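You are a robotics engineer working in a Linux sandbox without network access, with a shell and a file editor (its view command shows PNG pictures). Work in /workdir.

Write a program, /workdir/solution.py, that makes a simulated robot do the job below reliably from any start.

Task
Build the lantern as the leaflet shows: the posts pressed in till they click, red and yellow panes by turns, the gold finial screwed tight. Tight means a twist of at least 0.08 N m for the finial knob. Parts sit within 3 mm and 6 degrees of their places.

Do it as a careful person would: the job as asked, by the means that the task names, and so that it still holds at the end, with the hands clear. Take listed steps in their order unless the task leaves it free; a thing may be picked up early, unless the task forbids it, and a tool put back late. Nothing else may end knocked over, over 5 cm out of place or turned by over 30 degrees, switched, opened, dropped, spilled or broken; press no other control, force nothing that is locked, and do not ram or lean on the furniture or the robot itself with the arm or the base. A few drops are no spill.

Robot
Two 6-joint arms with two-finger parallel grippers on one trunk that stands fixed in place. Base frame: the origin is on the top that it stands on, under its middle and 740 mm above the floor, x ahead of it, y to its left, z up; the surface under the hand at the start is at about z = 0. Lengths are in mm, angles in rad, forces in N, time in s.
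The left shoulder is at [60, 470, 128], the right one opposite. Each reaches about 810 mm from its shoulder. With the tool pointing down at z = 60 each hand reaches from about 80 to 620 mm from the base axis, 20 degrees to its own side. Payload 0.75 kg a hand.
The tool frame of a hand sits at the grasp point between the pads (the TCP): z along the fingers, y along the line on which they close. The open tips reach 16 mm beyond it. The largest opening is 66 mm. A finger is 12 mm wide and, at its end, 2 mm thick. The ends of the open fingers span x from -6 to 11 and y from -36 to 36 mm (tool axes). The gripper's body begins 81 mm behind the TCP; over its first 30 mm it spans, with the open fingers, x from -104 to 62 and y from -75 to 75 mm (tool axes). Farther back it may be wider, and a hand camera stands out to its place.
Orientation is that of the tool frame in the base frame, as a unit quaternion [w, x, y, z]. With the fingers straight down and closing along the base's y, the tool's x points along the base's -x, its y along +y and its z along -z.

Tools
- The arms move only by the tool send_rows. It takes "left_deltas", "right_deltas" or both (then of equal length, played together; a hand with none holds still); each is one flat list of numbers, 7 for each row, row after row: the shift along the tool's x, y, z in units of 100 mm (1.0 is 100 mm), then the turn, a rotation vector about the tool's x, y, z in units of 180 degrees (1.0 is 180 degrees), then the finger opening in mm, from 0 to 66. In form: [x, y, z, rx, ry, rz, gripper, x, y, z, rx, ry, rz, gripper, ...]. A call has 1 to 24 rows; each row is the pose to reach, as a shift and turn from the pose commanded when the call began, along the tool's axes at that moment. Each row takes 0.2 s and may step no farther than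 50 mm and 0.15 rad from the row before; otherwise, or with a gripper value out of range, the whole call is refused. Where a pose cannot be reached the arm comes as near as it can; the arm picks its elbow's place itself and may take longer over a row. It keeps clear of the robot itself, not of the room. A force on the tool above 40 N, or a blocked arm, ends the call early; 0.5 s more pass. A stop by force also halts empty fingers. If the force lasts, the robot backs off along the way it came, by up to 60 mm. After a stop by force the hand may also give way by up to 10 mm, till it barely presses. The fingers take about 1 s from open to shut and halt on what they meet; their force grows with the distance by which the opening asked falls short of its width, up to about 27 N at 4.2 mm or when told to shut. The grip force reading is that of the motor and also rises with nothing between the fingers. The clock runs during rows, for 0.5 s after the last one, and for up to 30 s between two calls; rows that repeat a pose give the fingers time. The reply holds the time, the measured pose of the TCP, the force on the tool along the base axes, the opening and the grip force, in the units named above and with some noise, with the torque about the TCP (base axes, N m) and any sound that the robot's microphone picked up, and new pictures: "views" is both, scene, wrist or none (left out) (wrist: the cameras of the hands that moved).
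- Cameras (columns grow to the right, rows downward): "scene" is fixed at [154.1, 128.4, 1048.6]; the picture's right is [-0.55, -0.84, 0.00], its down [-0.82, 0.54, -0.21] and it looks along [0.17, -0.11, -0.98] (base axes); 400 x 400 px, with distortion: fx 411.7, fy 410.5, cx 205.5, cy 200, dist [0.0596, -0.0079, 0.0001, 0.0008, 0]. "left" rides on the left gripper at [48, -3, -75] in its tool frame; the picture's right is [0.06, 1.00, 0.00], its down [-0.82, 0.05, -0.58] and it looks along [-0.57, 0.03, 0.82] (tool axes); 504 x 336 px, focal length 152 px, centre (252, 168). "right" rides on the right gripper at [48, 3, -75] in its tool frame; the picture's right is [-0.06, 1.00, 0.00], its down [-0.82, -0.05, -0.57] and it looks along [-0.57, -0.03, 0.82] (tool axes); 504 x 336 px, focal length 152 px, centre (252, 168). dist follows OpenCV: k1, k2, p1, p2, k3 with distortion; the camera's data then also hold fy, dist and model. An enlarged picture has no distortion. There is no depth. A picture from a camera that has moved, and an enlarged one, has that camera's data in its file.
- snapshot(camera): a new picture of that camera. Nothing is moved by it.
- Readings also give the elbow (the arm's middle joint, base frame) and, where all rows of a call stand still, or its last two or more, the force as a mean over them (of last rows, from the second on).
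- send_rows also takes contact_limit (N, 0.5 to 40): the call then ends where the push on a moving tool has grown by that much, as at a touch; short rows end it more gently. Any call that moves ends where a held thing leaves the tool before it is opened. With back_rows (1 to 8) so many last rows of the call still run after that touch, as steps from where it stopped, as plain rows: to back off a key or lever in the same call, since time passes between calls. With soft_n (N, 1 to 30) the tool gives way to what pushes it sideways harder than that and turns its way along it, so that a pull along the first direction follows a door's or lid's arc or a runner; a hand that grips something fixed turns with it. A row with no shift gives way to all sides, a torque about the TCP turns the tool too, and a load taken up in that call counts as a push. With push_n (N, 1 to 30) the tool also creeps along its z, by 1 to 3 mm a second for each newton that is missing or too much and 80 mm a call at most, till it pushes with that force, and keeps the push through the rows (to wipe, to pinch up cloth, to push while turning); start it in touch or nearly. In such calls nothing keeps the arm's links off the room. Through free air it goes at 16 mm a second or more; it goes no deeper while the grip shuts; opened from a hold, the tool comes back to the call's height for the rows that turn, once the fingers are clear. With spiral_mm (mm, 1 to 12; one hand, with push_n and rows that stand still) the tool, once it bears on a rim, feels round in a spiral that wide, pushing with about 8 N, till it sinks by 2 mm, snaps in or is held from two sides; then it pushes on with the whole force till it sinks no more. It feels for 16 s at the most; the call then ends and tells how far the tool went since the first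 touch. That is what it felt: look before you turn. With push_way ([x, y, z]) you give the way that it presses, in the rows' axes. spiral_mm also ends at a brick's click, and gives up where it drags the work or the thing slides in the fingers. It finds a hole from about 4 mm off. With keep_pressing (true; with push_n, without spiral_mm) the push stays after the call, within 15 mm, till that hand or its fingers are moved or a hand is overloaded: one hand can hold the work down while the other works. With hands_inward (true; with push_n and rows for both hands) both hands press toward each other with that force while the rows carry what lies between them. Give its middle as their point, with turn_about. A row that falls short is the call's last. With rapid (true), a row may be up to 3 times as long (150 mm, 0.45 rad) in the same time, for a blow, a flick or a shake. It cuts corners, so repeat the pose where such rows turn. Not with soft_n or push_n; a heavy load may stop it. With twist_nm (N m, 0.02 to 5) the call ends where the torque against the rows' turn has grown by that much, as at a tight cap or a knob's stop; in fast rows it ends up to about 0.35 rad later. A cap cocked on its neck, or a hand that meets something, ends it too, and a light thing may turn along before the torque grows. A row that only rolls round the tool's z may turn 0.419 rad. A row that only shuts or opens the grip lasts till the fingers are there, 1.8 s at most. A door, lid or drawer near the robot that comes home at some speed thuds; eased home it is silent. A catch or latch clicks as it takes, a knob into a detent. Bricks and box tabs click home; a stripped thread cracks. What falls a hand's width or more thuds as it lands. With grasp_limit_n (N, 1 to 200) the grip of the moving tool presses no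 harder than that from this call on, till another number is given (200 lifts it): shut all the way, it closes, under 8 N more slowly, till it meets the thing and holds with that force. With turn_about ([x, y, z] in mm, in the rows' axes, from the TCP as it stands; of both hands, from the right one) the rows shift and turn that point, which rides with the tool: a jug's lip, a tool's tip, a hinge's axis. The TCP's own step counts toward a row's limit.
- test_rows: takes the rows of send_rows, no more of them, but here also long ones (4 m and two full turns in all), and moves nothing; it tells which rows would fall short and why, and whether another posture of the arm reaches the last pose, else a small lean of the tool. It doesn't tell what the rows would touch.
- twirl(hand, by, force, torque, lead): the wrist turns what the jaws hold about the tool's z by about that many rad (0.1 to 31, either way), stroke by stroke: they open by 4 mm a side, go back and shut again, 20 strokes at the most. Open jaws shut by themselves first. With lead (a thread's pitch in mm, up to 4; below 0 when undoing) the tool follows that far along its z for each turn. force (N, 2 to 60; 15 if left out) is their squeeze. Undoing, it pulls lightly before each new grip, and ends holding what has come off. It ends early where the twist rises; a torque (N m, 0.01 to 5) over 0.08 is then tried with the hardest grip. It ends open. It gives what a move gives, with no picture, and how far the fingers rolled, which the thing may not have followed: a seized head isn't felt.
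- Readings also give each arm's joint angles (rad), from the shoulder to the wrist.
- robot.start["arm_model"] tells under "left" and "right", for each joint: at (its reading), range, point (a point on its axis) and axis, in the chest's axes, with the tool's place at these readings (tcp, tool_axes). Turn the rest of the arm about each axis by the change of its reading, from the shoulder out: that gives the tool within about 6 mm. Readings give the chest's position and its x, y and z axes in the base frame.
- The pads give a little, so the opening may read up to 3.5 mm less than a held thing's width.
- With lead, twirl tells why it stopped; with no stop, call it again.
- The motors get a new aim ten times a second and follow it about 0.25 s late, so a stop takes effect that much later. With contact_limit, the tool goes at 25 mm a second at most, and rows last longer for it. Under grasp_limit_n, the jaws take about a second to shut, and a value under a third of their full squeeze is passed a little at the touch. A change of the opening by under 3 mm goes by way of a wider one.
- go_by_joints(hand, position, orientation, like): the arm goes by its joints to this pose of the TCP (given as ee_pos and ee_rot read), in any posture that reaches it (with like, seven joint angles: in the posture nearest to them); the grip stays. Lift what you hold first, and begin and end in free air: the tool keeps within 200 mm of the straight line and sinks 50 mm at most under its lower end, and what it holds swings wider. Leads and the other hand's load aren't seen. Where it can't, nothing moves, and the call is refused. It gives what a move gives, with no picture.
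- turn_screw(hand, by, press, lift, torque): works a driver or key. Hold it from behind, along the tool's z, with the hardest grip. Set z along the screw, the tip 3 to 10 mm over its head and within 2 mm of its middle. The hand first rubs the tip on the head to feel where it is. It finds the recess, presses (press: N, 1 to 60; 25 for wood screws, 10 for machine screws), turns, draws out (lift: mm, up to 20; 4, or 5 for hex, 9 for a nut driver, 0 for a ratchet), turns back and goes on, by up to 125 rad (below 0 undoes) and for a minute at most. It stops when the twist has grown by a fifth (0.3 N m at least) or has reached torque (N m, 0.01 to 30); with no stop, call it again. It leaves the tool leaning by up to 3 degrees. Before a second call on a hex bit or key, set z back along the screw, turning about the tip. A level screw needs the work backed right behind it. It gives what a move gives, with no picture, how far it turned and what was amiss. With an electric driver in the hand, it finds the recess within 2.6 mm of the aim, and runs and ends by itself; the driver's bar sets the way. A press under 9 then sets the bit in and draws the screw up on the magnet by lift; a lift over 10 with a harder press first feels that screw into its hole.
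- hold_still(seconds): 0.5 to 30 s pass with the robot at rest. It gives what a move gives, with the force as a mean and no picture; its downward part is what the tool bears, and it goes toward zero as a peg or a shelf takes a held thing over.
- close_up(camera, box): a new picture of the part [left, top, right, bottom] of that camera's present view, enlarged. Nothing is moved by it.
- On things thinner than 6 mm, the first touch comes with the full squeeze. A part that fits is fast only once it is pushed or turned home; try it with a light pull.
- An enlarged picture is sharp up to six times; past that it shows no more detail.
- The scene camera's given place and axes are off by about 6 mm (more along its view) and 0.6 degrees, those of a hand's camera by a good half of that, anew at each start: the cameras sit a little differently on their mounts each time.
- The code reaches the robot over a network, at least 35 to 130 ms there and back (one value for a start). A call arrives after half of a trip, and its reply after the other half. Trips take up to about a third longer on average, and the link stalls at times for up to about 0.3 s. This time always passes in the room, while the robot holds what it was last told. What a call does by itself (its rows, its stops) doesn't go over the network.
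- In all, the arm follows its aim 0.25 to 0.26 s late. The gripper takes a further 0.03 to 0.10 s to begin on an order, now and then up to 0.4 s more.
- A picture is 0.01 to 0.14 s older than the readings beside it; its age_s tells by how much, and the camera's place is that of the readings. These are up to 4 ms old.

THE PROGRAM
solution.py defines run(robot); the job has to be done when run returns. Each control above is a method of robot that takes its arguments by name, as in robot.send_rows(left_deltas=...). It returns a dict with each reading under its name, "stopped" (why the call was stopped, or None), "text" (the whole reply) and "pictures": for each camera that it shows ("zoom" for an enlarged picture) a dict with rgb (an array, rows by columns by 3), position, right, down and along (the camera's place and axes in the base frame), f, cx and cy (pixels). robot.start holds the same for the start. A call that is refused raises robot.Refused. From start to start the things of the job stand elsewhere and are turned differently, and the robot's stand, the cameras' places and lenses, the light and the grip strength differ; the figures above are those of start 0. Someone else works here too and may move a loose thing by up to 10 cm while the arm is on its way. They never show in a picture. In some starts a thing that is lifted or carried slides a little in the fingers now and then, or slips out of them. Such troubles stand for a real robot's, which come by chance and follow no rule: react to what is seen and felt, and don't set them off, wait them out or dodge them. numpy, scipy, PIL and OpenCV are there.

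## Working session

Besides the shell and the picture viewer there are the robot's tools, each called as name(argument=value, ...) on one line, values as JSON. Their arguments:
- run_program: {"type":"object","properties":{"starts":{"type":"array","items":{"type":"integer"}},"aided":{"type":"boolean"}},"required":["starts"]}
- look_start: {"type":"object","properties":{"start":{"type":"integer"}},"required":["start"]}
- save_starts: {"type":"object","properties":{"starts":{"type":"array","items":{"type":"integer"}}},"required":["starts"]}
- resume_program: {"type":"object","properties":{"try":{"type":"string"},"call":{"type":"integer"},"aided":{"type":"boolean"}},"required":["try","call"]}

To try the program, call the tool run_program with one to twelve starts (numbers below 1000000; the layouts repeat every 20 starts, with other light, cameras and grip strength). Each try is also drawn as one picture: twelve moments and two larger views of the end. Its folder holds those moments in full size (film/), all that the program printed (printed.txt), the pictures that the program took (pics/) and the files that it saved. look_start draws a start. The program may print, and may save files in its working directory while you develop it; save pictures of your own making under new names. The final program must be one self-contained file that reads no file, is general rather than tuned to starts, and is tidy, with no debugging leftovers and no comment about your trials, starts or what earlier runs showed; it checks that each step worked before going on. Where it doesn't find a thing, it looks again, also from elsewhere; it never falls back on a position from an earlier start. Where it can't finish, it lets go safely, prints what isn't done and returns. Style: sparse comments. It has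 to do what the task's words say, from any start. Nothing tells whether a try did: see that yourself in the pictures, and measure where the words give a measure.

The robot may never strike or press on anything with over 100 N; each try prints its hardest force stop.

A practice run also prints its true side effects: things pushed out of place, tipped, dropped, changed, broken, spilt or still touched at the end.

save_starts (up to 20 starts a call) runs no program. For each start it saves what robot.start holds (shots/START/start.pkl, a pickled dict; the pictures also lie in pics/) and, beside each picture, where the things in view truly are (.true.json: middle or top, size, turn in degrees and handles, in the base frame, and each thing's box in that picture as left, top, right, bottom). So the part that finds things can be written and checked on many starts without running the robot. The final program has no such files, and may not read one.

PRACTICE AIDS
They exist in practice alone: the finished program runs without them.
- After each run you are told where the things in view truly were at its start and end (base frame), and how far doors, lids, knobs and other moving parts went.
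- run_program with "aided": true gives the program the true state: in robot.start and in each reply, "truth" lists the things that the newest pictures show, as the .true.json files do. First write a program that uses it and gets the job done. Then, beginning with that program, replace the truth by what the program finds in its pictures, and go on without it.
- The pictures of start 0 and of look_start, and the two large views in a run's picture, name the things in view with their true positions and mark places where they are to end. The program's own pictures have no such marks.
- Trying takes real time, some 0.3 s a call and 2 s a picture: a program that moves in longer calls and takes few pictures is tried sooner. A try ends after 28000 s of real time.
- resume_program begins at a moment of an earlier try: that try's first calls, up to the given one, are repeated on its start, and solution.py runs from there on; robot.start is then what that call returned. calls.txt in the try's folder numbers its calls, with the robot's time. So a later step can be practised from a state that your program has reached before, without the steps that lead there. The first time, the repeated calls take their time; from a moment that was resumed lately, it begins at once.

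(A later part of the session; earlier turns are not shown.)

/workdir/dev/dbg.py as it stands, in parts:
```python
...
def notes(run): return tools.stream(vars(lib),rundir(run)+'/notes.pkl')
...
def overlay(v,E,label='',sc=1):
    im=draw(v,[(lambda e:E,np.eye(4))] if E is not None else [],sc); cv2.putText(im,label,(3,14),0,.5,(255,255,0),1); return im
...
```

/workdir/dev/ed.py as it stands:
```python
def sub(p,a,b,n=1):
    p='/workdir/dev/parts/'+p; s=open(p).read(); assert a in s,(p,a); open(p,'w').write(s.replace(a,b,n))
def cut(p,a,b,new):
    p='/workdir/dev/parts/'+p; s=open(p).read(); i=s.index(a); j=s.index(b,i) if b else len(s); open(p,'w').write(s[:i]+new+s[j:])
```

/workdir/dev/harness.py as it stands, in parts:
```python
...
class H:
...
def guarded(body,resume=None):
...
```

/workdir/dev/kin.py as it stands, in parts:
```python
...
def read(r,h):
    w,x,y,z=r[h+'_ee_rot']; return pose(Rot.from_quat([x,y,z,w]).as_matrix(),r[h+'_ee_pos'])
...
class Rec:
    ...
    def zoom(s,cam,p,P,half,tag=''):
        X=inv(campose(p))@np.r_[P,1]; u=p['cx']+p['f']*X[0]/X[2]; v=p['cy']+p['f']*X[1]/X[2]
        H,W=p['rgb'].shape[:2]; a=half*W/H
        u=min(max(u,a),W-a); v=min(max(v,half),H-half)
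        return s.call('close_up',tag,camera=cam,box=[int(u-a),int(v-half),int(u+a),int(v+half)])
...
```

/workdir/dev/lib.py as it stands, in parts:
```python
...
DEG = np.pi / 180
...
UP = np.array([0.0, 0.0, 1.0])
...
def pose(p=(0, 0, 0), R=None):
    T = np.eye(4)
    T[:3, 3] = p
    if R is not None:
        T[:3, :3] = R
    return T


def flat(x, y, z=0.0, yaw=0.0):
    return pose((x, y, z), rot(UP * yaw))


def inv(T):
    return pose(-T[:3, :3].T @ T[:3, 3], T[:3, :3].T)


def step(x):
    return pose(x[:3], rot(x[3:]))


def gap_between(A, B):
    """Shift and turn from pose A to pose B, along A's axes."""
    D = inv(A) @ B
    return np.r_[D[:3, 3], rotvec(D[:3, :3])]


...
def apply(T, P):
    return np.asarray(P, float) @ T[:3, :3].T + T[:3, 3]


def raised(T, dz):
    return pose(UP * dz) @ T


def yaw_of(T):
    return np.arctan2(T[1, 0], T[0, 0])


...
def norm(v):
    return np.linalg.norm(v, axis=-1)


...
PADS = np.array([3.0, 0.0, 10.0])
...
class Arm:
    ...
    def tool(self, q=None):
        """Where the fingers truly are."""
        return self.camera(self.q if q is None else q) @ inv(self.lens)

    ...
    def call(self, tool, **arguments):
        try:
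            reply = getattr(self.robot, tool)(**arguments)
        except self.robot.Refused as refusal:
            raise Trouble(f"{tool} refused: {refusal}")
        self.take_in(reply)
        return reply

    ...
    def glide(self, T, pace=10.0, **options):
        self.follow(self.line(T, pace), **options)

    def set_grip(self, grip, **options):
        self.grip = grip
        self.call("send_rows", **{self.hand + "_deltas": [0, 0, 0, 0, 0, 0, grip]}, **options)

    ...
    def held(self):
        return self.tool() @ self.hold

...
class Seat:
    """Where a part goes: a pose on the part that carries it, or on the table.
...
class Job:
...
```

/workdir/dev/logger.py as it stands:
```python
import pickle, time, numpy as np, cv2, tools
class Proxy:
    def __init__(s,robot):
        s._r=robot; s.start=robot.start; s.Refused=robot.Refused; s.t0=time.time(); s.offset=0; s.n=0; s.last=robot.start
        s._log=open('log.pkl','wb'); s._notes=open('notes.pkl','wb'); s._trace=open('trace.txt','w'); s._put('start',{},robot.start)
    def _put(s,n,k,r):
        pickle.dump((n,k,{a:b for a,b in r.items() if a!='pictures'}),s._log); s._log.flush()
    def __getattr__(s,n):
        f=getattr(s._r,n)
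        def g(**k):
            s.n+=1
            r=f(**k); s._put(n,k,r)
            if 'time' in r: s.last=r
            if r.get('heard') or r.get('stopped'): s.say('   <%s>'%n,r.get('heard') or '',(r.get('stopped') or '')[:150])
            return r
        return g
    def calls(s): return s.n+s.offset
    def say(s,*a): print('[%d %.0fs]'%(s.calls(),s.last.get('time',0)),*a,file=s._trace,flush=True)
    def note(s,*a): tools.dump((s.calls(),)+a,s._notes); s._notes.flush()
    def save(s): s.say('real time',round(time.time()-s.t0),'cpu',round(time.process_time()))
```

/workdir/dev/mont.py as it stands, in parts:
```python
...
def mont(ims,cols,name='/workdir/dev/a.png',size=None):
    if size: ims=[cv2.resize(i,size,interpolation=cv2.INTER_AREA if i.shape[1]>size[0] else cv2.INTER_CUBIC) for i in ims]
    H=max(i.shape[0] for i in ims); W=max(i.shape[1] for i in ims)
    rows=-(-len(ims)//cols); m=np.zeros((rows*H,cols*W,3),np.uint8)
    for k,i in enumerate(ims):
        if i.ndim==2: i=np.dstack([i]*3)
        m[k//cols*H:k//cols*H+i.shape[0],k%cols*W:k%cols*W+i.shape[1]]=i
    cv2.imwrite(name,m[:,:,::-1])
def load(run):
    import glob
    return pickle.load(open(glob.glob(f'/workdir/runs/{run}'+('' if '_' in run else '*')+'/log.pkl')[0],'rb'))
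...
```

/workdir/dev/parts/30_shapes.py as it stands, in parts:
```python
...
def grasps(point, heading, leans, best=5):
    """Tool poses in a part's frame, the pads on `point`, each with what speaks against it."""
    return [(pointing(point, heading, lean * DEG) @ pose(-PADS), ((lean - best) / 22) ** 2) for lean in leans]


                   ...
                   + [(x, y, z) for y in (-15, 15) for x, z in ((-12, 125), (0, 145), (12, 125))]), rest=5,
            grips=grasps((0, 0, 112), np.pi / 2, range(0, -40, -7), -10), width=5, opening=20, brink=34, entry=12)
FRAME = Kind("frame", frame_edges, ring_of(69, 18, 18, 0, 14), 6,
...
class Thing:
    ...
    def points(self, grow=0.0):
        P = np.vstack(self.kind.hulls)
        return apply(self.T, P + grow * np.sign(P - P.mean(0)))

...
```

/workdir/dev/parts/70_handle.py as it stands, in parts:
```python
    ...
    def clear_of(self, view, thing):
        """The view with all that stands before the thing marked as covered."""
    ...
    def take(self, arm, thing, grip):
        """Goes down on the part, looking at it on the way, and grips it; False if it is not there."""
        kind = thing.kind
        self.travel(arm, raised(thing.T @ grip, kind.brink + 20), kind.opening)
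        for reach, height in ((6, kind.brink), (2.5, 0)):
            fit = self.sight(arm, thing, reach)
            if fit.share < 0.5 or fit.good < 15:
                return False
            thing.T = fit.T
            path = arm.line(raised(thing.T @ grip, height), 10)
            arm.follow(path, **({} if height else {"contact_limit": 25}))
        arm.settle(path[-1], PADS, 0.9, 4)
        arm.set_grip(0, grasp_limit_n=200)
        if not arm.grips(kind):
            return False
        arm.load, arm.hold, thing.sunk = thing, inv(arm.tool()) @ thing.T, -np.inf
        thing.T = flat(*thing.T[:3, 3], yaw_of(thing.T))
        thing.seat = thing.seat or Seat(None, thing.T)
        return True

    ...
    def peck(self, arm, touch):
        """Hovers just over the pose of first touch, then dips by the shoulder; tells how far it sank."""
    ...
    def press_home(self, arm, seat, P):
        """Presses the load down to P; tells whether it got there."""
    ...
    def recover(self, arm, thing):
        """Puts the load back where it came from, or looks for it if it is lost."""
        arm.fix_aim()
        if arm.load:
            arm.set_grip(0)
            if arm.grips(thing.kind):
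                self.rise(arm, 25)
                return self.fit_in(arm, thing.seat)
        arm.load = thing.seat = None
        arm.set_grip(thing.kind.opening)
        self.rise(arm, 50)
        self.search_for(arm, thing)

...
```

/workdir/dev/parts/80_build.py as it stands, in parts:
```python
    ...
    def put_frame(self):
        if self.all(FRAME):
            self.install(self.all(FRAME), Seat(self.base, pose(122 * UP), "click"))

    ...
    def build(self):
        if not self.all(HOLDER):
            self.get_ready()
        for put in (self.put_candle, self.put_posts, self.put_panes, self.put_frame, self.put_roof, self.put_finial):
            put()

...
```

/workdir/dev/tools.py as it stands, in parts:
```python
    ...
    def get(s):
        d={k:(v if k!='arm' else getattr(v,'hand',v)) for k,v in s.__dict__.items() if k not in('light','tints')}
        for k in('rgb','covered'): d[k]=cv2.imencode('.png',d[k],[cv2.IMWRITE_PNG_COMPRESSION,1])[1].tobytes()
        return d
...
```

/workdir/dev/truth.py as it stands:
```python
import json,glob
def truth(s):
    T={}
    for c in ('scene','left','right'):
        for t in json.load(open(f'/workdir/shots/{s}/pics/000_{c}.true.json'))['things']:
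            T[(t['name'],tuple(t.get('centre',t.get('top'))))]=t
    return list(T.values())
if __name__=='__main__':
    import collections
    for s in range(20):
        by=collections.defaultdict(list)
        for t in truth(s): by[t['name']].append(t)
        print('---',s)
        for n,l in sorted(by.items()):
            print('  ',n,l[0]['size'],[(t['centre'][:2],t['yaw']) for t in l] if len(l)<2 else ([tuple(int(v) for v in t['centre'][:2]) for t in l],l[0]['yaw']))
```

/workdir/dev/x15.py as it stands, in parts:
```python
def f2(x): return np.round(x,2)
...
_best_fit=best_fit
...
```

```bash
cd /workdir/runs; for s in 10 12; do echo "######## $s"; grep -n "TROUBLE" 025_start$s/trace.txt | cut -c1-200; done; awk '/install frame/,0' 025_start10/trace.txt | cut -c1-170 | head -70;  awk '/install frame/,/install roof/' 025_start12/trace.txt | cut -c1-170
```

```text
######## 10
276:[588 944s] TROUBLE right arm stopped: stopped in row 9 (right hand): the held thing left the tool; the commanded pose is now the measured one ['new', 'line_up', 'travel', 'follow', 'send']
297:[688 1075s] TROUBLE cannot get hold of the roof ['build', 'put_roof', 'install', 'install', 'fetch']
######## 12
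[542 866s] === install frame 13
[547 876s]   fit sight_lantern slack 5 moved [ 0.33  0.56 -0.25] [-0.06 -0.04 -0.01] share 0.83 good 248 at [291.36 -71.67  29.75]
[550 882s]   fit sight frame slack 6 moved [-1.21  0.22 -0.68] [ 0.15  0.07 -1.27] share 0.93 good 123 at [152.29 220.22  -0.68]
[552 885s]   fit sight frame slack 2.5 moved [-0.12 -0.32  0.07] [-0.12  0.03  0.1 ] share 0.91 good 103 at [152.17 219.91  -0.61]
[556 890s] take frame brown left True gap 32.2 lean 21 hold dev [-0.11  0.02  0.11  0.11 -0.2   0.18]
[558 892s]   fit measure_hold frame slack 3 moved [ 0.32  0.64 -0.01] [-0.05 -0.02 -0.45] share 0.88 good 73 at [152.8  220.22  31.64]
[561 899s]   fit measure_hold frame slack 3 moved [-0.01  0.03 -0.02] [-0.06 -0.02  0.03] share 0.89 good 74 at [292.07 -72.04 182.23]
[561 899s]   fit measure_hold frame slack 1 moved [-0.02  0.02 -0.03] [-0.01 -0.02 -0.  ] share 0.89 good 74 at [292.05 -72.06 182.23]
[561 899s] line_up [291.36 -71.67 152.  ] q [ 1.16  0.48  1.01 -0.2   1.34  0.65] gap 32.2
[566 905s]   peck 7.68 off [-0.82  1.09]
[567 907s]   press 1 short [ 0.2  -0.18 -0.9 ]  F [-4.9, 7.9, 1.4] gap 32.2
[568 909s]   press 4 short [ 0.1   0.05 -1.  ]  F [-3.4, 7.4, 2.7] gap 32.2
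[569 911s]   press 9 short [-0.21  0.29 -1.35]  F [-1.5, 2.4, 8.2] gap 32.2
[570 913s]   press 15 short [-1.25  2.14 -2.44]  F [0.9, -1.9, 14.1] gap 32.2
[573 917s] LET GO left [291.36 -71.67 152.  ]
[573 917s] checkpoint 14
[573 917s] === install roof 14
[578 926s]   fit sight frame slack 5 moved [-0.18  0.59 -0.12] [-0.09  0.03  0.27] share 0.95 good 184 at [291.18 -71.07 151.88]
[581 932s]   fit sight roof slack 6 moved [ 1.   -0.15  0.02] [0.07 0.05 3.8 ] share 0.93 good 188 at [  91.5  -196.15    0.02]
[583 934s]   fit sight roof slack 2.5 moved [0.17 0.07 0.11] [0.01 0.04 0.04] share 0.93 good 168 at [  91.67 -196.09    0.13]
[585 939s] take roof red right True gap 27.1 lean 7 hold dev [ 0.11  0.28  0.47 -0.12 -0.32 -0.1 ]
[587 941s]   fit measure_hold roof slack 3 moved [ 0.85 -0.05  0.04] [-0.07 -0.08  0.1 ] share 0.90 good 117 at [  91.12 -195.26   29.87]
[588 944s]    <send_rows>  stopped in row 9 (right hand): the held thing left the tool; the commanded pose is now the measured one
[588 944s] TROUBLE right arm stopped: stopped in row 9 (right hand): the held thing left the tool; the commanded pose is now the measured one ['new', 'line_up', 'travel',
[601 960s] find roof 0.61 [ 102.25 -191.24] -32
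[604 964s]   fit sight frame slack 5 moved [-0.07  0.25  0.03] [-0.07 -0.    0.13] share 0.96 good 186 at [291.11 -70.82 152.03]
[607 970s]   fit sight roof slack 6 moved [4.53 4.97 0.38] [0.01 0.02 6.79] share 0.07 good 14 at [ 106.78 -186.27   30.21]
[607 970s] take roof red right False gap 47.7 lean 7 hold dev 
[618 984s] find roof 0.61 [ 102.72 -190.77] 0
[621 988s]   fit sight roof slack 6 moved [-4.61 -5.33 -0.84] [ 0.01  0.11 -2.09] share 0.06 good 12 at [  98.11 -196.09   28.99]
[621 988s] take roof red right False gap 47.7 lean 7 hold dev 
[632 1002s] find roof 0.61 [ 103.2  -191.79] -2
[635 1006s]   fit sight roof slack 6 moved [ 1.8   5.33 -0.63] [-0.   -0.07  5.83] share 0.05 good 11 at [ 105.   -186.46   29.2 ]
[635 1006s] take roof red right False gap 47.7 lean 7 hold dev 
[646 1020s] find roof 0.61 [ 103.67 -191.32] 0
[649 1024s]   fit sight roof slack 6 moved [-2.02 -6.51 -0.33] [-0.02 -0.02  6.43] share 0.07 good 13 at [ 101.65 -197.83   29.5 ]
[649 1024s] take roof red right False gap 47.7 lean 7 hold dev 
[660 1039s] find roof 0.61 [ 104.15 -190.84] 2
[663 1043s]   fit sight roof slack 6 moved [-0.54 -5.84 -1.47] [-0.07 -0.05 -0.69] share 0.06 good 12 at [ 103.6  -196.68   28.36]
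[663 1043s] take roof red right False gap 47.7 lean 7 hold dev 
[674 1057s] find roof 0.61 [ 103.12 -190.37] 0
[677 1061s]   fit sight roof slack 6 moved [ 4.62  4.95 -0.2 ] [-0.02 -0.    5.37] share 0.06 good 13 at [ 107.74 -185.42   29.63]
[677 1061s] take roof red right False gap 47.7 lean 7 hold dev 
[688 1075s] find roof 0.61 [ 103.59 -189.9 ] 0
[688 1075s] TROUBLE cannot get hold of the roof ['build', 'put_roof', 'install', 'install', 'fetch']
[688 1075s] checkpoint fail
[692 1082s] real time 1343 cpu 50
[496 819s] === install frame 13
[501 829s]   fit sight_lantern slack 5 moved [ 1.06 -2.54 -0.05] [-0.07  0.01 -1.22] share 0.74 good 228 at [284.96 -72.51  29.95]
[504 835s]   fit sight frame slack 6 moved [-0.43 -2.31 -0.08] [ 0.05  0.06 -0.45] share 0.94 good 127 at [229.57 166.19  -0.08]
[506 837s]   fit sight frame slack 2.5 moved [-0.2  -0.44 -0.14] [-0.09 -0.27 -0.1 ] share 0.95 good 110 at [229.37 165.75  -0.22]
[509 842s] take frame brown left True gap 32.3 lean 21 hold dev [ 0.06  0.03  0.56 -0.26  0.06 -0.32]
[511 844s]   fit measure_hold frame slack 3 moved [ 0.3  -0.41  0.24] [-0.24 -0.15 -0.01] share 0.92 good 79 at [230.2  167.33  31.7 ]
[515 852s]   fit measure_hold frame slack 3 moved [ 0.07 -0.03 -0.06] [0.37 0.27 0.12] share 0.96 good 82 at [284.19 -71.94 181.99]
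[515 852s]   fit measure_hold frame slack 1 moved [-0.01  0.03 -0.04] [-0.02  0.    0.  ] share 0.88 good 76 at [284.12 -71.89 182.01]
[515 852s] line_up [284.96 -72.51 152.  ] q [ 1.22  0.51  0.96  0.17  1.32 -0.3 ] gap 32.3
[520 858s]   peck 5.44 off [-0.4  -0.37]
[521 861s]   press 1 short [-0.66 -1.2   0.31]  F [3.7, -9.1, 11.0] gap 32.3
[522 863s]   press 4 short [-0.74 -1.14  0.3 ]  F [-0.5, 0.3, 8.4] gap 32.3
[523 865s]   press 9 short [-0.98 -0.88 -0.14]  F [3.5, -11.6, 15.5] gap 32.3
[524 867s]   press 15 short [-2.01  1.37 -1.31]  F [0.1, -2.6, 16.1] gap 32.4
[527 870s] LET GO left [284.96 -72.51 152.  ]
[527 870s] checkpoint 14
[527 870s] === install roof 14
```

```bash
cd /workdir/runs; ls; cat > /tmp/g.py <<'EOF'
import glob,pickle,sys
sys.path.insert(0,'/workdir/dev')
import tools
for d in sorted(glob.glob('/workdir/runs/02[0-3]*'))+sorted(glob.glob('/workdir/runs/01[789]*')):
    try:
        print(d, [l.strip()[:150] for l in open(d+'/printed.txt') if 'snap' in l][:8])
    except Exception as e: print(d,e)
EOF
python3 /tmp/g.py; awk '/install pane 8/,0' 025_start13/trace.txt | cut -c1-170 | head -50; awk '/install pane 11/,0' 025_start14/trace.txt | cut -c1-170 | head -50
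```

```text
002_start1
003_start5
004_start5
005_start5
006_start0
006_start1
006_start11
006_start3
007_start2
007_start4
008_start2
009_start0
010_start0
011_start0
012_start0
013_start0
014_start0
015_start0
016_start0
017_start0
018_start0
019_start0
020_start0
021_start0
022_start0
023_start0
024_start0
024_start1
024_start2
024_start3
024_start4
024_start5
024_start6
024_start7
024_start8
024_start9
025_start0
025_start10
025_start12
025_start13
025_start14
025_start4
/workdir/runs/020_start0 ['[406] press 1 [ 3.3 -1.2 -1.2  0.  -0.4 -0.3] snap', '[407] press 3 [ 3.3 -0.9 -1.2  0.1 -0.4 -0.2] snap']
/workdir/runs/021_start0 []
/workdir/runs/022_start0 []
/workdir/runs/023_start0 []
/workdir/runs/017_start0 []
/workdir/runs/018_start0 []
/workdir/runs/019_start0 []
[380 612s] === install pane 8
[385 622s]   fit sight pane slack 6 moved [-2.12 -6.63  0.39] [-2.34 -0.58  0.5 ] share 0.99 good 129 at [ 421.2  -309.68    5.39]
[387 624s]   fit sight pane slack 2.5 moved [ 5.84 -0.81  1.08] [-0.3  -2.55 -0.29] share 0.98 good 128 at [ 427.04 -310.49    6.47]
[389 629s] take pane yellow right True gap 3.8 lean 14 hold dev [-0.36  0.91  1.11  0.16 -0.22  0.17]
[393 636s]   fit measure_hold pane slack 3 moved [ 3.55 -0.07  0.07] [-0.41 -1.32  0.03] share 0.93 good 83 at [ 334.04 -249.04   90.18]
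[397 651s]   fit measure_hold pane slack 3 moved [1.05 3.73 0.62] [ 1.68 -0.47 -0.34] share 0.92 good 119 at [239.78  57.11  53.62]
[397 651s]   fit measure_hold pane slack 1 moved [-0.05 -0.02  0.03] [-0.01  0.01  0.  ] share 0.78 good 70 at [238.67  53.35  53.04]
[398 651s]   fit sight_lantern slack 2.5 moved [-0.51 -1.08 -0.09] [-0.06  0.    0.14] share 0.72 good 206 at [282.61 -22.89  29.91]
[399 655s] line_up [253.31  28.18  17.86] q [ 1.29  0.54  1.04 -0.14  1.41 -2.39] gap 3.8
[404 662s]   peck -3.25 off [-8.38  6.  ]
[409 668s]   peck -3.1 off [-9.14  5.8 ]
[414 674s]   peck -3.33 off [-8.73  6.27]
[419 680s]   peck -3.1 off [-8.12  5.74]
[424 687s]   peck -3.16 off [-7.94  6.35]
[429 693s]   peck -3.23 off [-8.94  6.17]
[434 700s]   peck -3.01 off [-9.79  7.19]
[439 709s]   fit measure_hold pane slack 3 moved [-0.87  0.78 -0.18] [ 0.38  0.35 -0.13] share 0.93 good 121 at [156.23 -19.92  88.48]
[442 714s]   fit measure_hold pane slack 3 moved [-0.25  0.48  0.02] [ 0.19  0.1  -0.17] share 0.90 good 117 at [238.92  53.86  48.3 ]
[442 714s]   fit measure_hold pane slack 1 moved [0.01 0.01 0.  ] [ 0. -0. -0.] share 0.91 good 118 at [239.18  53.39  48.28]
[443 714s]   fit sight_lantern slack 2.5 moved [ 1.04 -0.76 -0.57] [-0.02 -0.    0.06] share 0.26 good 73 at [283.65 -23.64  29.43]
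[443 714s] TROUBLE the base is not where it was ['install', 'install', 'fit_in', 'new', 'line_up']
[450 728s]   fit measure_hold pane slack 3 moved [-0.04  0.19  0.06] [ 0.06  0.01 -0.04] share 0.96 good 125 at [ 331.25 -159.44   89.86]
[454 735s]   fit measure_hold pane slack 3 moved [-0.94 -0.21  0.01] [-0.08  0.37 -0.19] share 0.91 good 118 at [ 424.23 -311.98   38.24]
[454 735s]   fit measure_hold pane slack 1 moved [-0.02  0.06  0.  ] [ 0.03  0.01 -0.  ] share 0.95 good 123 at [ 425.16 -311.71   38.23]
[454 735s] line_up [ 427.04 -310.49    6.47] q [ 0.51  0.21  1.55 -0.18  1.46 -1.33] gap 3.8
[458 741s]   peck -1.18 off [2.97 1.07]
[460 745s]   peck -1.35 off [2.24 0.61]
[463 750s]   peck -1.23 off [2.52 0.64]
[465 754s]   peck -1.23 off [1.9  0.47]
[468 758s]   peck -1.03 off [1.71 0.59]
[470 762s]   peck -1.01 off [1.57 0.96]
[474 767s]   peck -1.0 off [1.12 0.29]
[478 773s]   fit measure_hold pane slack 3 moved [0.07 0.18 0.12] [ 0.06  0.01 -0.1 ] share 1.00 good 130 at [ 353.7  -365.11   91.16]
[481 776s]   fit measure_hold pane slack 3 moved [-1.57 -0.36 -0.05] [-0.17  0.63 -0.18] share 0.88 good 114 at [ 426.04 -310.9    38.55]
[481 776s]   fit measure_hold pane slack 1 moved [-0.01  0.03 -0.  ] [ 0.  0. -0.] share 0.92 good 119 at [ 427.61 -310.51   38.59]
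[481 776s] line_up [ 427.04 -310.49    6.47] q [ 0.52  0.22  1.54 -0.18  1.46 -1.32] gap 3.8
[483 781s]   peck -1.3 off [2.3  1.31]
[488 787s]   peck -1.2 off [1.85 0.98]
[490 791s]   peck -0.92 off [2.   0.71]
[492 794s]   peck -1.02 off [1.82 0.33]
[494 798s]   peck -1.03 off [2.43 0.54]
[499 804s]   peck -0.95 off [2.01 0.81]
[501 808s]   peck -0.93 off [1.87 0.72]
[503 812s]   peck -0.81 off [1.76 0.39]
[506 817s]   peck -1.04 off [1.82 0.65]
[508 820s]   peck -0.87 off [1.37 0.2 ]
[511 825s]   peck -0.67 off [2.17 0.85]
[516 831s]   peck -0.91 off [ 1.61 -0.4 ]
[520 837s]   peck -0.73 off [1.9  0.52]
[524 842s]   peck -0.8 off [1.89 0.7 ]
[409 674s] === install pane 11
[413 685s]   fit sight pane slack 6 moved [ 1.08  2.12 -1.05] [ 0.43 -1.47  1.85] share 0.93 good 108 at [ 514.9  -191.66    3.95]
[415 688s]   fit sight pane slack 2.5 moved [-0.07  0.07 -0.29] [0.14 0.03 0.11] share 0.72 good 83 at [ 514.82 -191.59    3.65]
[418 694s] take pane red right True gap 3.8 lean 35 hold dev [-1.11 -1.39  4.09 -0.52  0.65 -0.32]
[422 701s]   fit measure_hold pane slack 3 moved [-2.21  1.85 -0.13] [0.81 0.86 0.19] share 0.81 good 59 at [447.31 -88.52  89.32]
[425 705s]   fit measure_hold pane slack 3 moved [-0.43  3.42 -0.25] [ 1.56  0.15 -0.09] share 0.87 good 69 at [383.65 -20.76  48.16]
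[425 705s]   fit measure_hold pane slack 1 moved [-0.01  0.01  0.01] [-0.  0.  0.] share 0.83 good 58 at [384.07 -24.17  48.42]
[426 705s]   fit sight_lantern slack 2.5 moved [ 0.02  0.17 -0.02] [ 0.02  0.02 -0.12] share 0.70 good 137 at [294.29 -22.27  29.98]
[427 709s] line_up [353.17 -22.6   17.96] q [0.84 0.31 1.51 0.5  0.94 2.19] gap 3.8
[431 715s]   peck 0.81 off [-1.87  1.11]
[436 721s]   peck 0.89 off [-3.59  1.61]
[438 725s]   peck 0.46 off [-1.76  1.27]
[443 731s]   peck 0.99 off [-0.59  1.24]
[448 737s]   peck 0.63 off [-0.11  1.91]
[453 744s]   peck 0.06 off [-1.05  2.61]
[458 750s]   peck 0.59 off [-1.74  2.76]
[463 758s]   fit measure_hold pane slack 3 moved [-3.59  0.22  0.2 ] [0.22 1.62 0.22] share 0.79 good 83 at [451.55 -38.97  87.76]
[463 758s] TROUBLE the pane does not reach its place as it is held ['install', 'install', 'fit_in', 'new', 'line_up']
[469 765s]   fit measure_hold pane slack 3 moved [-0.07  0.31 -0.02] [ 0.14  0.03 -0.02] share 0.95 good 101 at [463.18 -58.57  87.97]
[469 765s] TROUBLE the pane does not reach its place as it is held ['install', 'recover', 'fit_in', 'new', 'line_up']
[469 765s] checkpoint fail
[474 776s] real time 969 cpu 34
```

```bash
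cd /workdir/dev; cat mont.py; cat > v1.py <<'EOF'
from dbg import *
import sys
run=sys.argv[1]; a,b=int(sys.argv[2]),int(sys.argv[3]); key=sys.argv[4] if len(sys.argv)>4 else ''
ims=[]; seen=None
for n in notes(run):
    if n[1]=='fit' and a<=n[0]<=b and key in n[2] and n[0]!=seen:
        seen=n[0]; ims.append(overlay(n[3],n[4],f'{n[0]} {n[2]} {n[7]:.2f} {n[8]}'))
    if n[0]>b: break
mont(ims[:12],3)
EOF
python3 v1.py 025_start13 380 445
```

```text
import sys,cv2,numpy as np,pickle
def mont(ims,cols,name='/workdir/dev/a.png',size=None):
    if size: ims=[cv2.resize(i,size,interpolation=cv2.INTER_AREA if i.shape[1]>size[0] else cv2.INTER_CUBIC) for i in ims]
    H=max(i.shape[0] for i in ims); W=max(i.shape[1] for i in ims)
    rows=-(-len(ims)//cols); m=np.zeros((rows*H,cols*W,3),np.uint8)
    for k,i in enumerate(ims):
        if i.ndim==2: i=np.dstack([i]*3)
        m[k//cols*H:k//cols*H+i.shape[0],k%cols*W:k%cols*W+i.shape[1]]=i
    cv2.imwrite(name,m[:,:,::-1])
def load(run):
    import glob
    return pickle.load(open(glob.glob(f'/workdir/runs/{run}'+('' if '_' in run else '*')+'/log.pkl')[0],'rb'))
def pics(log):
    return [(n,c,p,r) for n,k,r in log for c,p in r.get('pictures',{}).items()]
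```

View /workdir/dev/a.png

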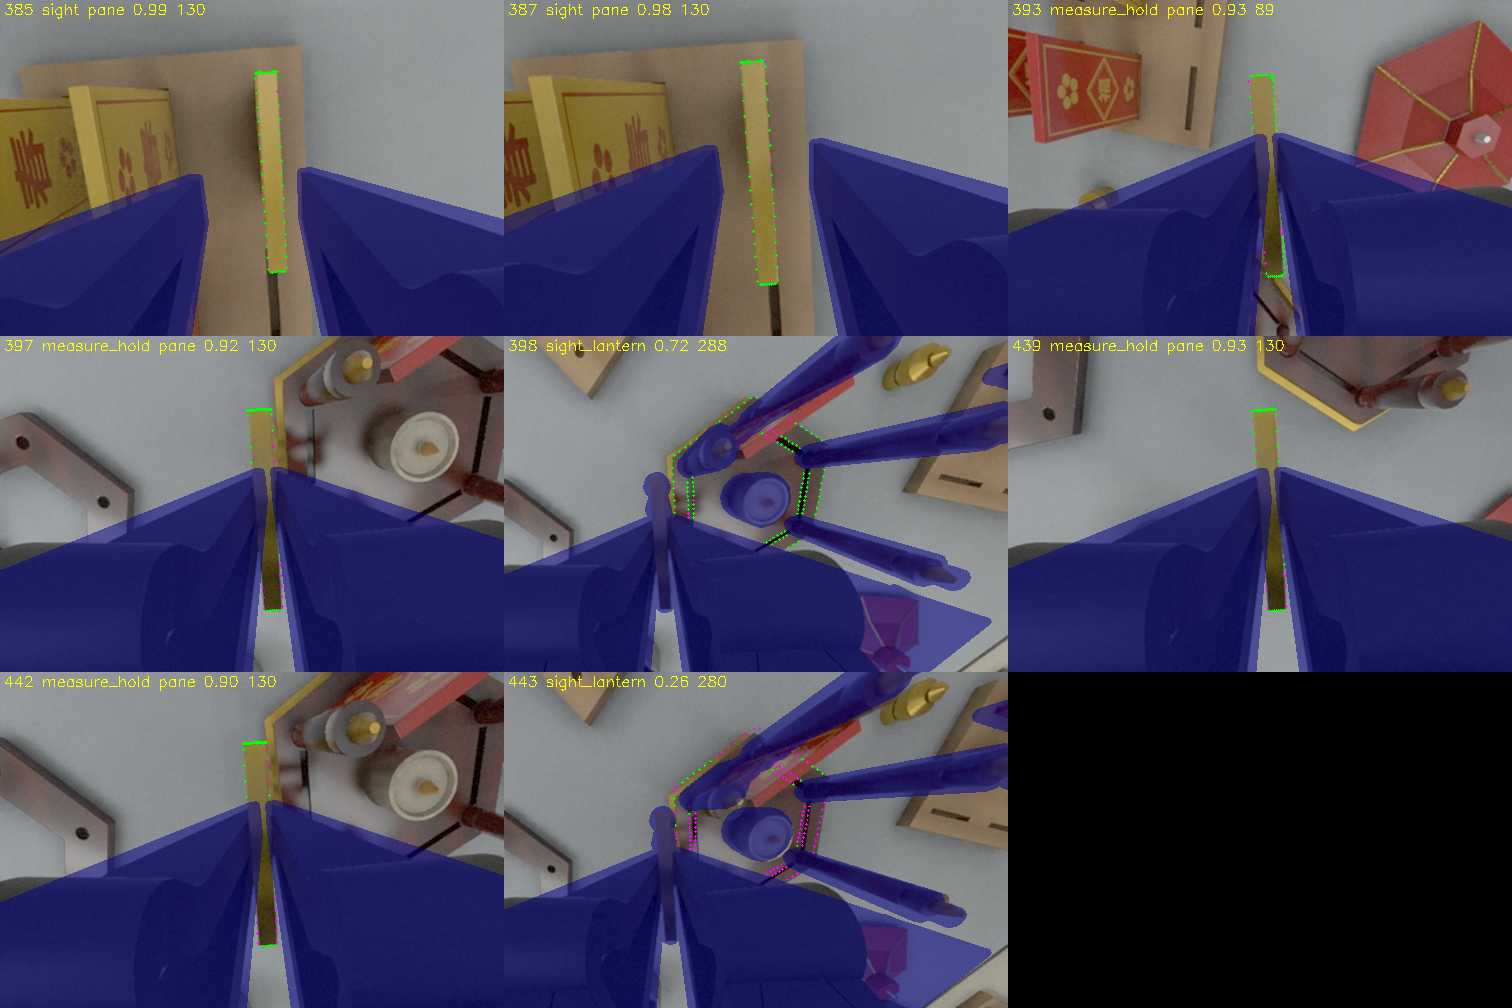

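```bash
cd /workdir/dev; cat > t10.py <<'EOF'
from dbg import *
for l in range(-35,40,7):
    g=grasps((0,0,112),np.pi/2,[l])[0][0]; print(l,apply(g,[48,0,-75]))
for l in range(-35,50,7):
    g=grasps((0,0,108),0,[l])[0][0]; print('post',l,apply(g,[48,0,-75]))
EOF
python3 t10.py; grep -n "PANE = " -A4 parts_old2/30_shapes.py; python3 v1.py 025_start4 284 464 pane
```

```text
-35 [  0.    11.89 207.44]
-28 [  0.     0.17 208.18]
-21 [ -0.   -11.55 207.48]
-14 [ -0.   -23.1  205.36]
-7 [ -0.   -34.31 201.85]
0 [ -0. -45. 197.]
7 [ -0.   -55.02 190.88]
14 [ -0.   -64.23 183.59]
21 [ -0.   -72.47 175.23]
28 [ -0.   -79.64 165.92]
35 [ -0.   -85.62 155.82]
post -35 [ 11.89   0.   203.44]
post -28 [  0.17   0.   204.18]
post -21 [-11.55   0.   203.48]
post -14 [-23.1    0.   201.36]
post -7 [-34.31   0.   197.85]
post 0 [-45.   0. 193.]
post 7 [-55.02   0.   186.88]
post 14 [-64.23   0.   179.59]
post 21 [-72.47   0.   171.23]
post 28 [-79.64   0.   161.92]
post 35 [-85.62   0.   151.82]
post 42 [-90.32   0.   141.06]
post 49 [-93.67   0.   129.8 ]
137:PANE = Kind("pane", pane_edges, [(0, y, 3.2, 0, 132) for y in np.linspace(-22, 22, 7)], 2, 5,
138-            grasps((0, 0, 112), np.pi / 2, range(-14, 40, 7)), width=5, opening=20, hover=45)
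139-FRAME = Kind("frame", frame_edges, ring_of(69, 18, 18, 0, 14), 6,
140-             grips=[grip for turn in (-1, 1) for grip in
141-                    grasps(polar(61.5, SIXTH / 2, 10.5), (0.5 + 1.5 * turn) * SIXTH, range(0, 30, 7))],
```

View /workdir/dev/a.png

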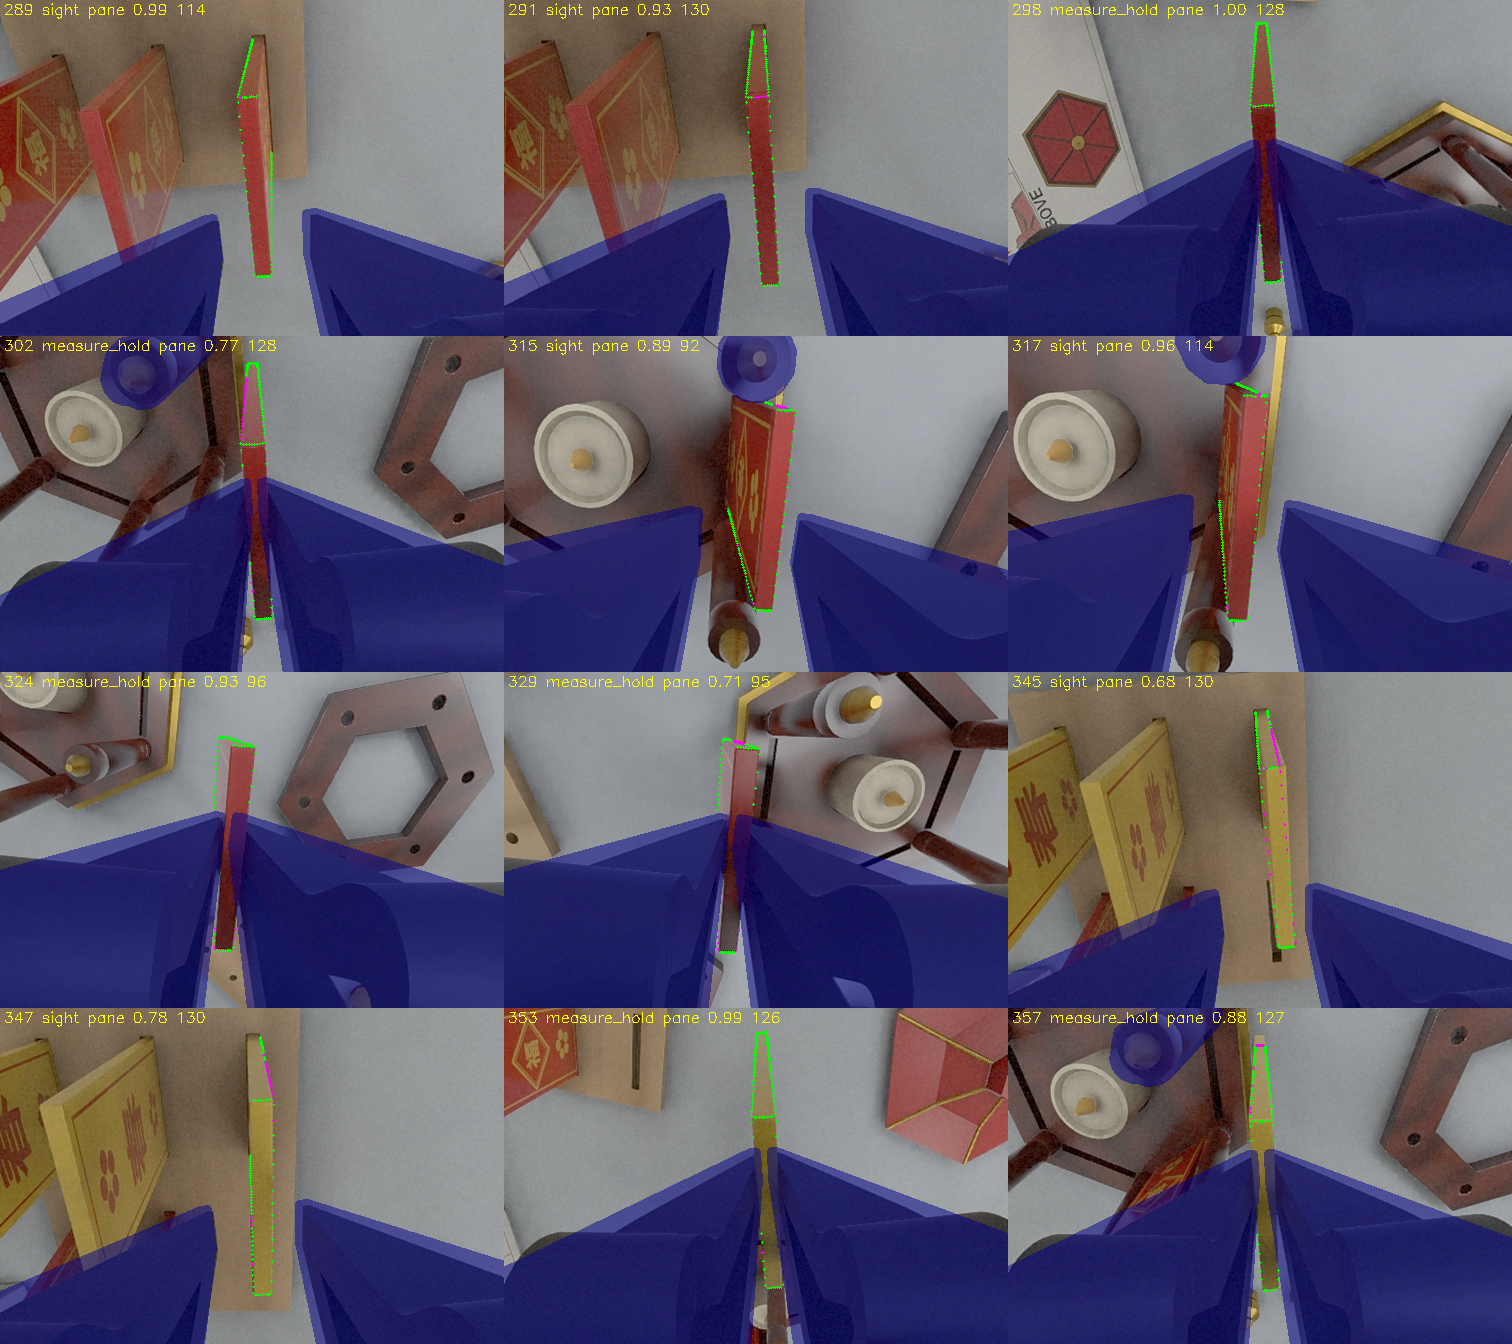

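```bash
cd /workdir/runs; cut -c1-200 020_start0/printed.txt | head -60; ls 020_start0 020_start0/pics | head -40; ls ../start0/pics; ls ../*.png ../dev/*.png; ls 002_start1/pics 003_start5/pics | head -40
```

```text
[382] no room for the right hand
[382] no room for the right hand
[382] no room for the right hand
[387] no room for the right hand
[388] frame cost 4.4 lean 14
[395] hold [-0.23  0.99 -0.32  0.49  0.06 -0.16] [ 0.32 -0.59 -0.25 -0.42  0.7   0.07] 0.9 32.4
[395] checkpoint frame
[398] hold [ 0.1   0.12  0.01  0.01 -0.    0.01] 0.86
[399] base [0. 0. 0. 0. 0. 0.] 0.0 0
[405] peck [-0.2 -0.4  0.6] [ 2.7 -0.3  3.6  0.9 -0.2  0. ]
[406] press 1 [ 3.3 -1.2 -1.2  0.  -0.4 -0.3] snap
[407] press 3 [ 3.3 -0.9 -1.2  0.1 -0.4 -0.2] snap
[413] base moved [ 2.55 -0.15 -0.36 -0.02  0.   -0.34] 0.95 41
[414] frame [ 2.48 -0.71 -0.29  0.19  0.07 -0.42] 0.9689922480620154
[418] checkpoint framed
real time 106 calls 418
020_start0:
calls.txt
cp_frame.pkl
cp_framed.pkl
film
film.png
log.pkl
notes.pkl
pics
printed.txt
solution.py

020_start0/pics:
434_zoom.json
434_zoom.png
436_zoom.json
436_zoom.png
440_zoom.json
440_zoom.png
443_zoom.json
443_zoom.png
448_zoom.json
448_zoom.png
451_zoom.json
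451_zoom.png
452_zoom.json
452_zoom.png
455_zoom.json
455_zoom.png
462_zoom.json
462_zoom.png
467_zoom.json
467_zoom.png
468_zoom.json
468_zoom.png
469_zoom.json
469_zoom.png
000_left.json
000_left.png
000_right.json
000_right.png
000_scene.json
000_scene.png
../dev/a.png
../dev/scenes0.png
../dev/scenes1.png
002_start1/pics:
000_left.json
000_left.png
000_right.json
000_right.png
000_scene.json
000_scene.png

003_start5/pics:
000_left.json
000_left.png
000_right.json
000_right.png
000_scene.json
000_scene.png
001_zoom.json
001_zoom.png
002_zoom.json
002_zoom.png
003_zoom.json
003_zoom.png
004_zoom.json
004_zoom.png
005_zoom.json
005_zoom.png
006_zoom.json
006_zoom.png
007_zoom.json
007_zoom.png
008_zoom.json
008_zoom.png
009_zoom.json
009_zoom.pngls: cannot access '../*.png': No such file or directory
```

```bash
cd /workdir/dev; python3 - <<'EOF'
from mont import *
import glob
fs=sorted(glob.glob('../runs/003_start5/pics/*zoom.png'))
print(len(fs))
mont([cv2.imread(f)[:,:,::-1] for f in fs[:9]],3)
EOF
```

```text
9
```

View /workdir/dev/a.png

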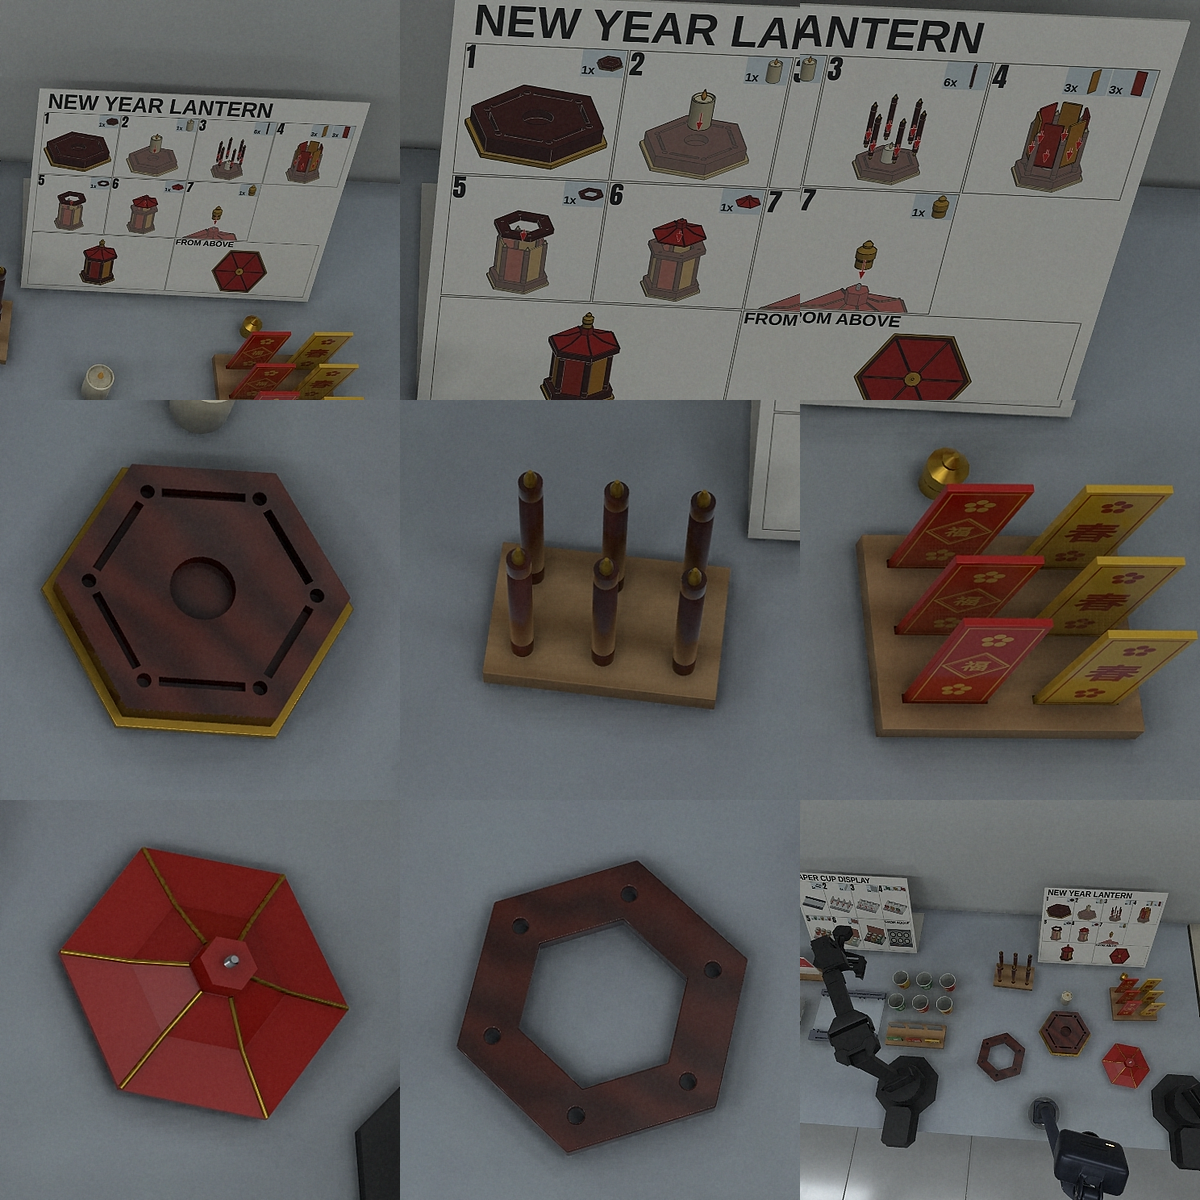

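```bash
cd /workdir/dev; python3 - <<'EOF'
import pickle,io
class U(pickle.Unpickler):
    def find_class(s,m,n):
        try: return super().find_class(m,n)
        except Exception: return type(n,(),{})
for r in ('020','019','018','017'):
    f=open(f'../runs/{r}_start0/log.pkl','rb'); L=[]
    try:
        while True: L.append(U(f).load())
    except EOFError: pass
    if len(L)==1: L=L[0]
    print(r,len(L),[(i,x[0],x[2].get('heard')) for i,x in enumerate(L) if x[2].get('heard')])
EOF
grep -n "heard" x11.py x12.py x13.py | head; grep -n heard ../runs/020_start0/solution.py
```

```text
020 42 []
019 167 []
018 18 []
017 21 []
x11.py:26:def text(r): return [l[:90] for l in r['text'].splitlines() if any(w in l for w in('heard','stopped','since'))  and not l.startswith('right_')]
x11.py:67:    b.heard=''
x11.py:68:    for Fo in(1,3): b.press(P@inv(b.hold),b.hold[:3,3],Fo); say('press',Fo,tip(),b.heard)
x11.py:84:    b.heard=''
x11.py:85:    b.press(P@inv(b.hold),b.hold[:3,3],0.5); say('press',tip(),b.heard); side('pressed'); b.relax(); checkpoint(job,'onstud')
x11.py:87:        r=b.call('twirl',hand='right',by=6.3,force=15,torque=0.12,lead=1.0); print(r['text'][:900]); say(tip(),b.heard); side('twirled')
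x12.py:26:def text(r): return [l[:90] for l in r['text'].splitlines() if any(w in l for w in('heard','stopped','since'))  and not l.startswith('right_')]
x12.py:70:    b.heard=''
x12.py:71:    b.press(P@inv(b.hold),b.hold[:3,3],0.5); say('press',tip(),b.heard); side('pressed'); b.relax(); checkpoint(job,'onstud')
x12.py:73:        r=b.call('twirl',hand='right',by=6.3,force=15,torque=0.12,lead=1.0); print(r['text'].splitlines()[-4:]); say(tip(),b.heard); side('twirled')
129:        self.heard = ""
215:        self.heard += str(reply.get("heard", ""))
1126:def text(r): return [l[:90] for l in r['text'].splitlines() if any(w in l for w in('heard','stopped','since'))  and not l.startswith('right_')]
1174:    for F in(1,3): a.press(P@inv(a.hold),a.hold[:3,3],F); say('press',F,tip(),a.heard)
```

```bash
cd /workdir/dev; python3 - <<'EOF'
from ed import *
sub('30_shapes.py','range(0, -40, -7), -10)','range(0, 40, 7), 14)')
sub('80_build.py','Seat(self.base, pose(122 * UP), "click")','Seat(self.base, pose(122 * UP))')
sub('70_handle.py','''        arm.load, arm.hold, thing.sunk = thing, inv(arm.tool()) @ thing.T, -np.inf
''','''        between_pads = gap_between(arm.tool(), thing.T @ grip) * (1, 0, 1, 0, 1, 0)
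        arm.load, arm.hold, thing.sunk = thing, step(between_pads) @ inv(grip), -np.inf
''')
sub('70_handle.py','''        arm.load = thing.seat = None
''','''        arm.load = thing.seat = None
        thing.T = flat(*arm.held()[:2, 3], thing.kind.rest, yaw_of(thing.T))
''')
EOF
cat > x16.py <<'EOF'
exec(open('/workdir/dev/x15.py').read().split('def body')[0])
def let_go(job,arm,seat,P):
    thing,arm.load=arm.load,None
    thing.T=P; thing.sunk=12
    def look(tag):
        v=arm.look(thing.points(12)); r=H.R.last
        fit=_best_fit([(job.clear_of(v,thing),thing.edges)],P,(0.5,1,1,.005,.04,.01),3,[P@step((0,0,0,0,a*DEG,0)) for a in(-3.5,-2,2,3.5)])
        tr=[t for t in H.R.truth if 'pane' in t['name'] and norm(np.array(t['centre'][:2])-(P[:2,3]+job.off))<20]
        say(tag,'top',f2(apply(inv(P)@fit.T,(0,0,112))[0]),round(fit.share,2),'pads',f2(apply(inv(P)@arm.tool(),PADS)),'gap',arm.gap,[t['centre'] for t in tr])
    job.off=np.array([-12,-1])
    look('held')
    for k in range(18):
        m=k%3
        if m==1: arm.set_grip(7.5); look('  half')
        if m==2: arm.set_grip(0,grasp_limit_n=3); arm.set_grip(7.5); arm.call('hold_still',seconds=1)
        arm.set_grip(19); look(f'M{m} open')
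        arm.set_grip(0,grasp_limit_n=200)
        if k%2:
            arm.load=thing; arm.glide(raised(P,17)@inv(arm.hold),7); job.peck(arm,raised(P,12)); job.press_home(arm,seat,P); arm.load=None; thing.T=P
        look('held')
    raise RuntimeError('end')
Job.let_go=let_go
def body(job):
    job.build()
run=guarded(body,'/workdir/runs/025_start4/cp_9.pkl')
EOF
python3 - <<'EOF'
s=open('/workdir/dev/logger.py').read()
s=s.replace("if 'time' in r: s.last=r","if 'time' in r: s.last=r\n            if r.get('truth'): s.truth=r['truth'] if isinstance(r['truth'],list) else r['truth'].get('things',r['truth'])").replace("s.last=robot.start","s.last=robot.start; s.truth=[]")
open('/workdir/dev/logger.py','w').write(s)
EOF
./build.sh x16.py
```

```text
(no output)
```

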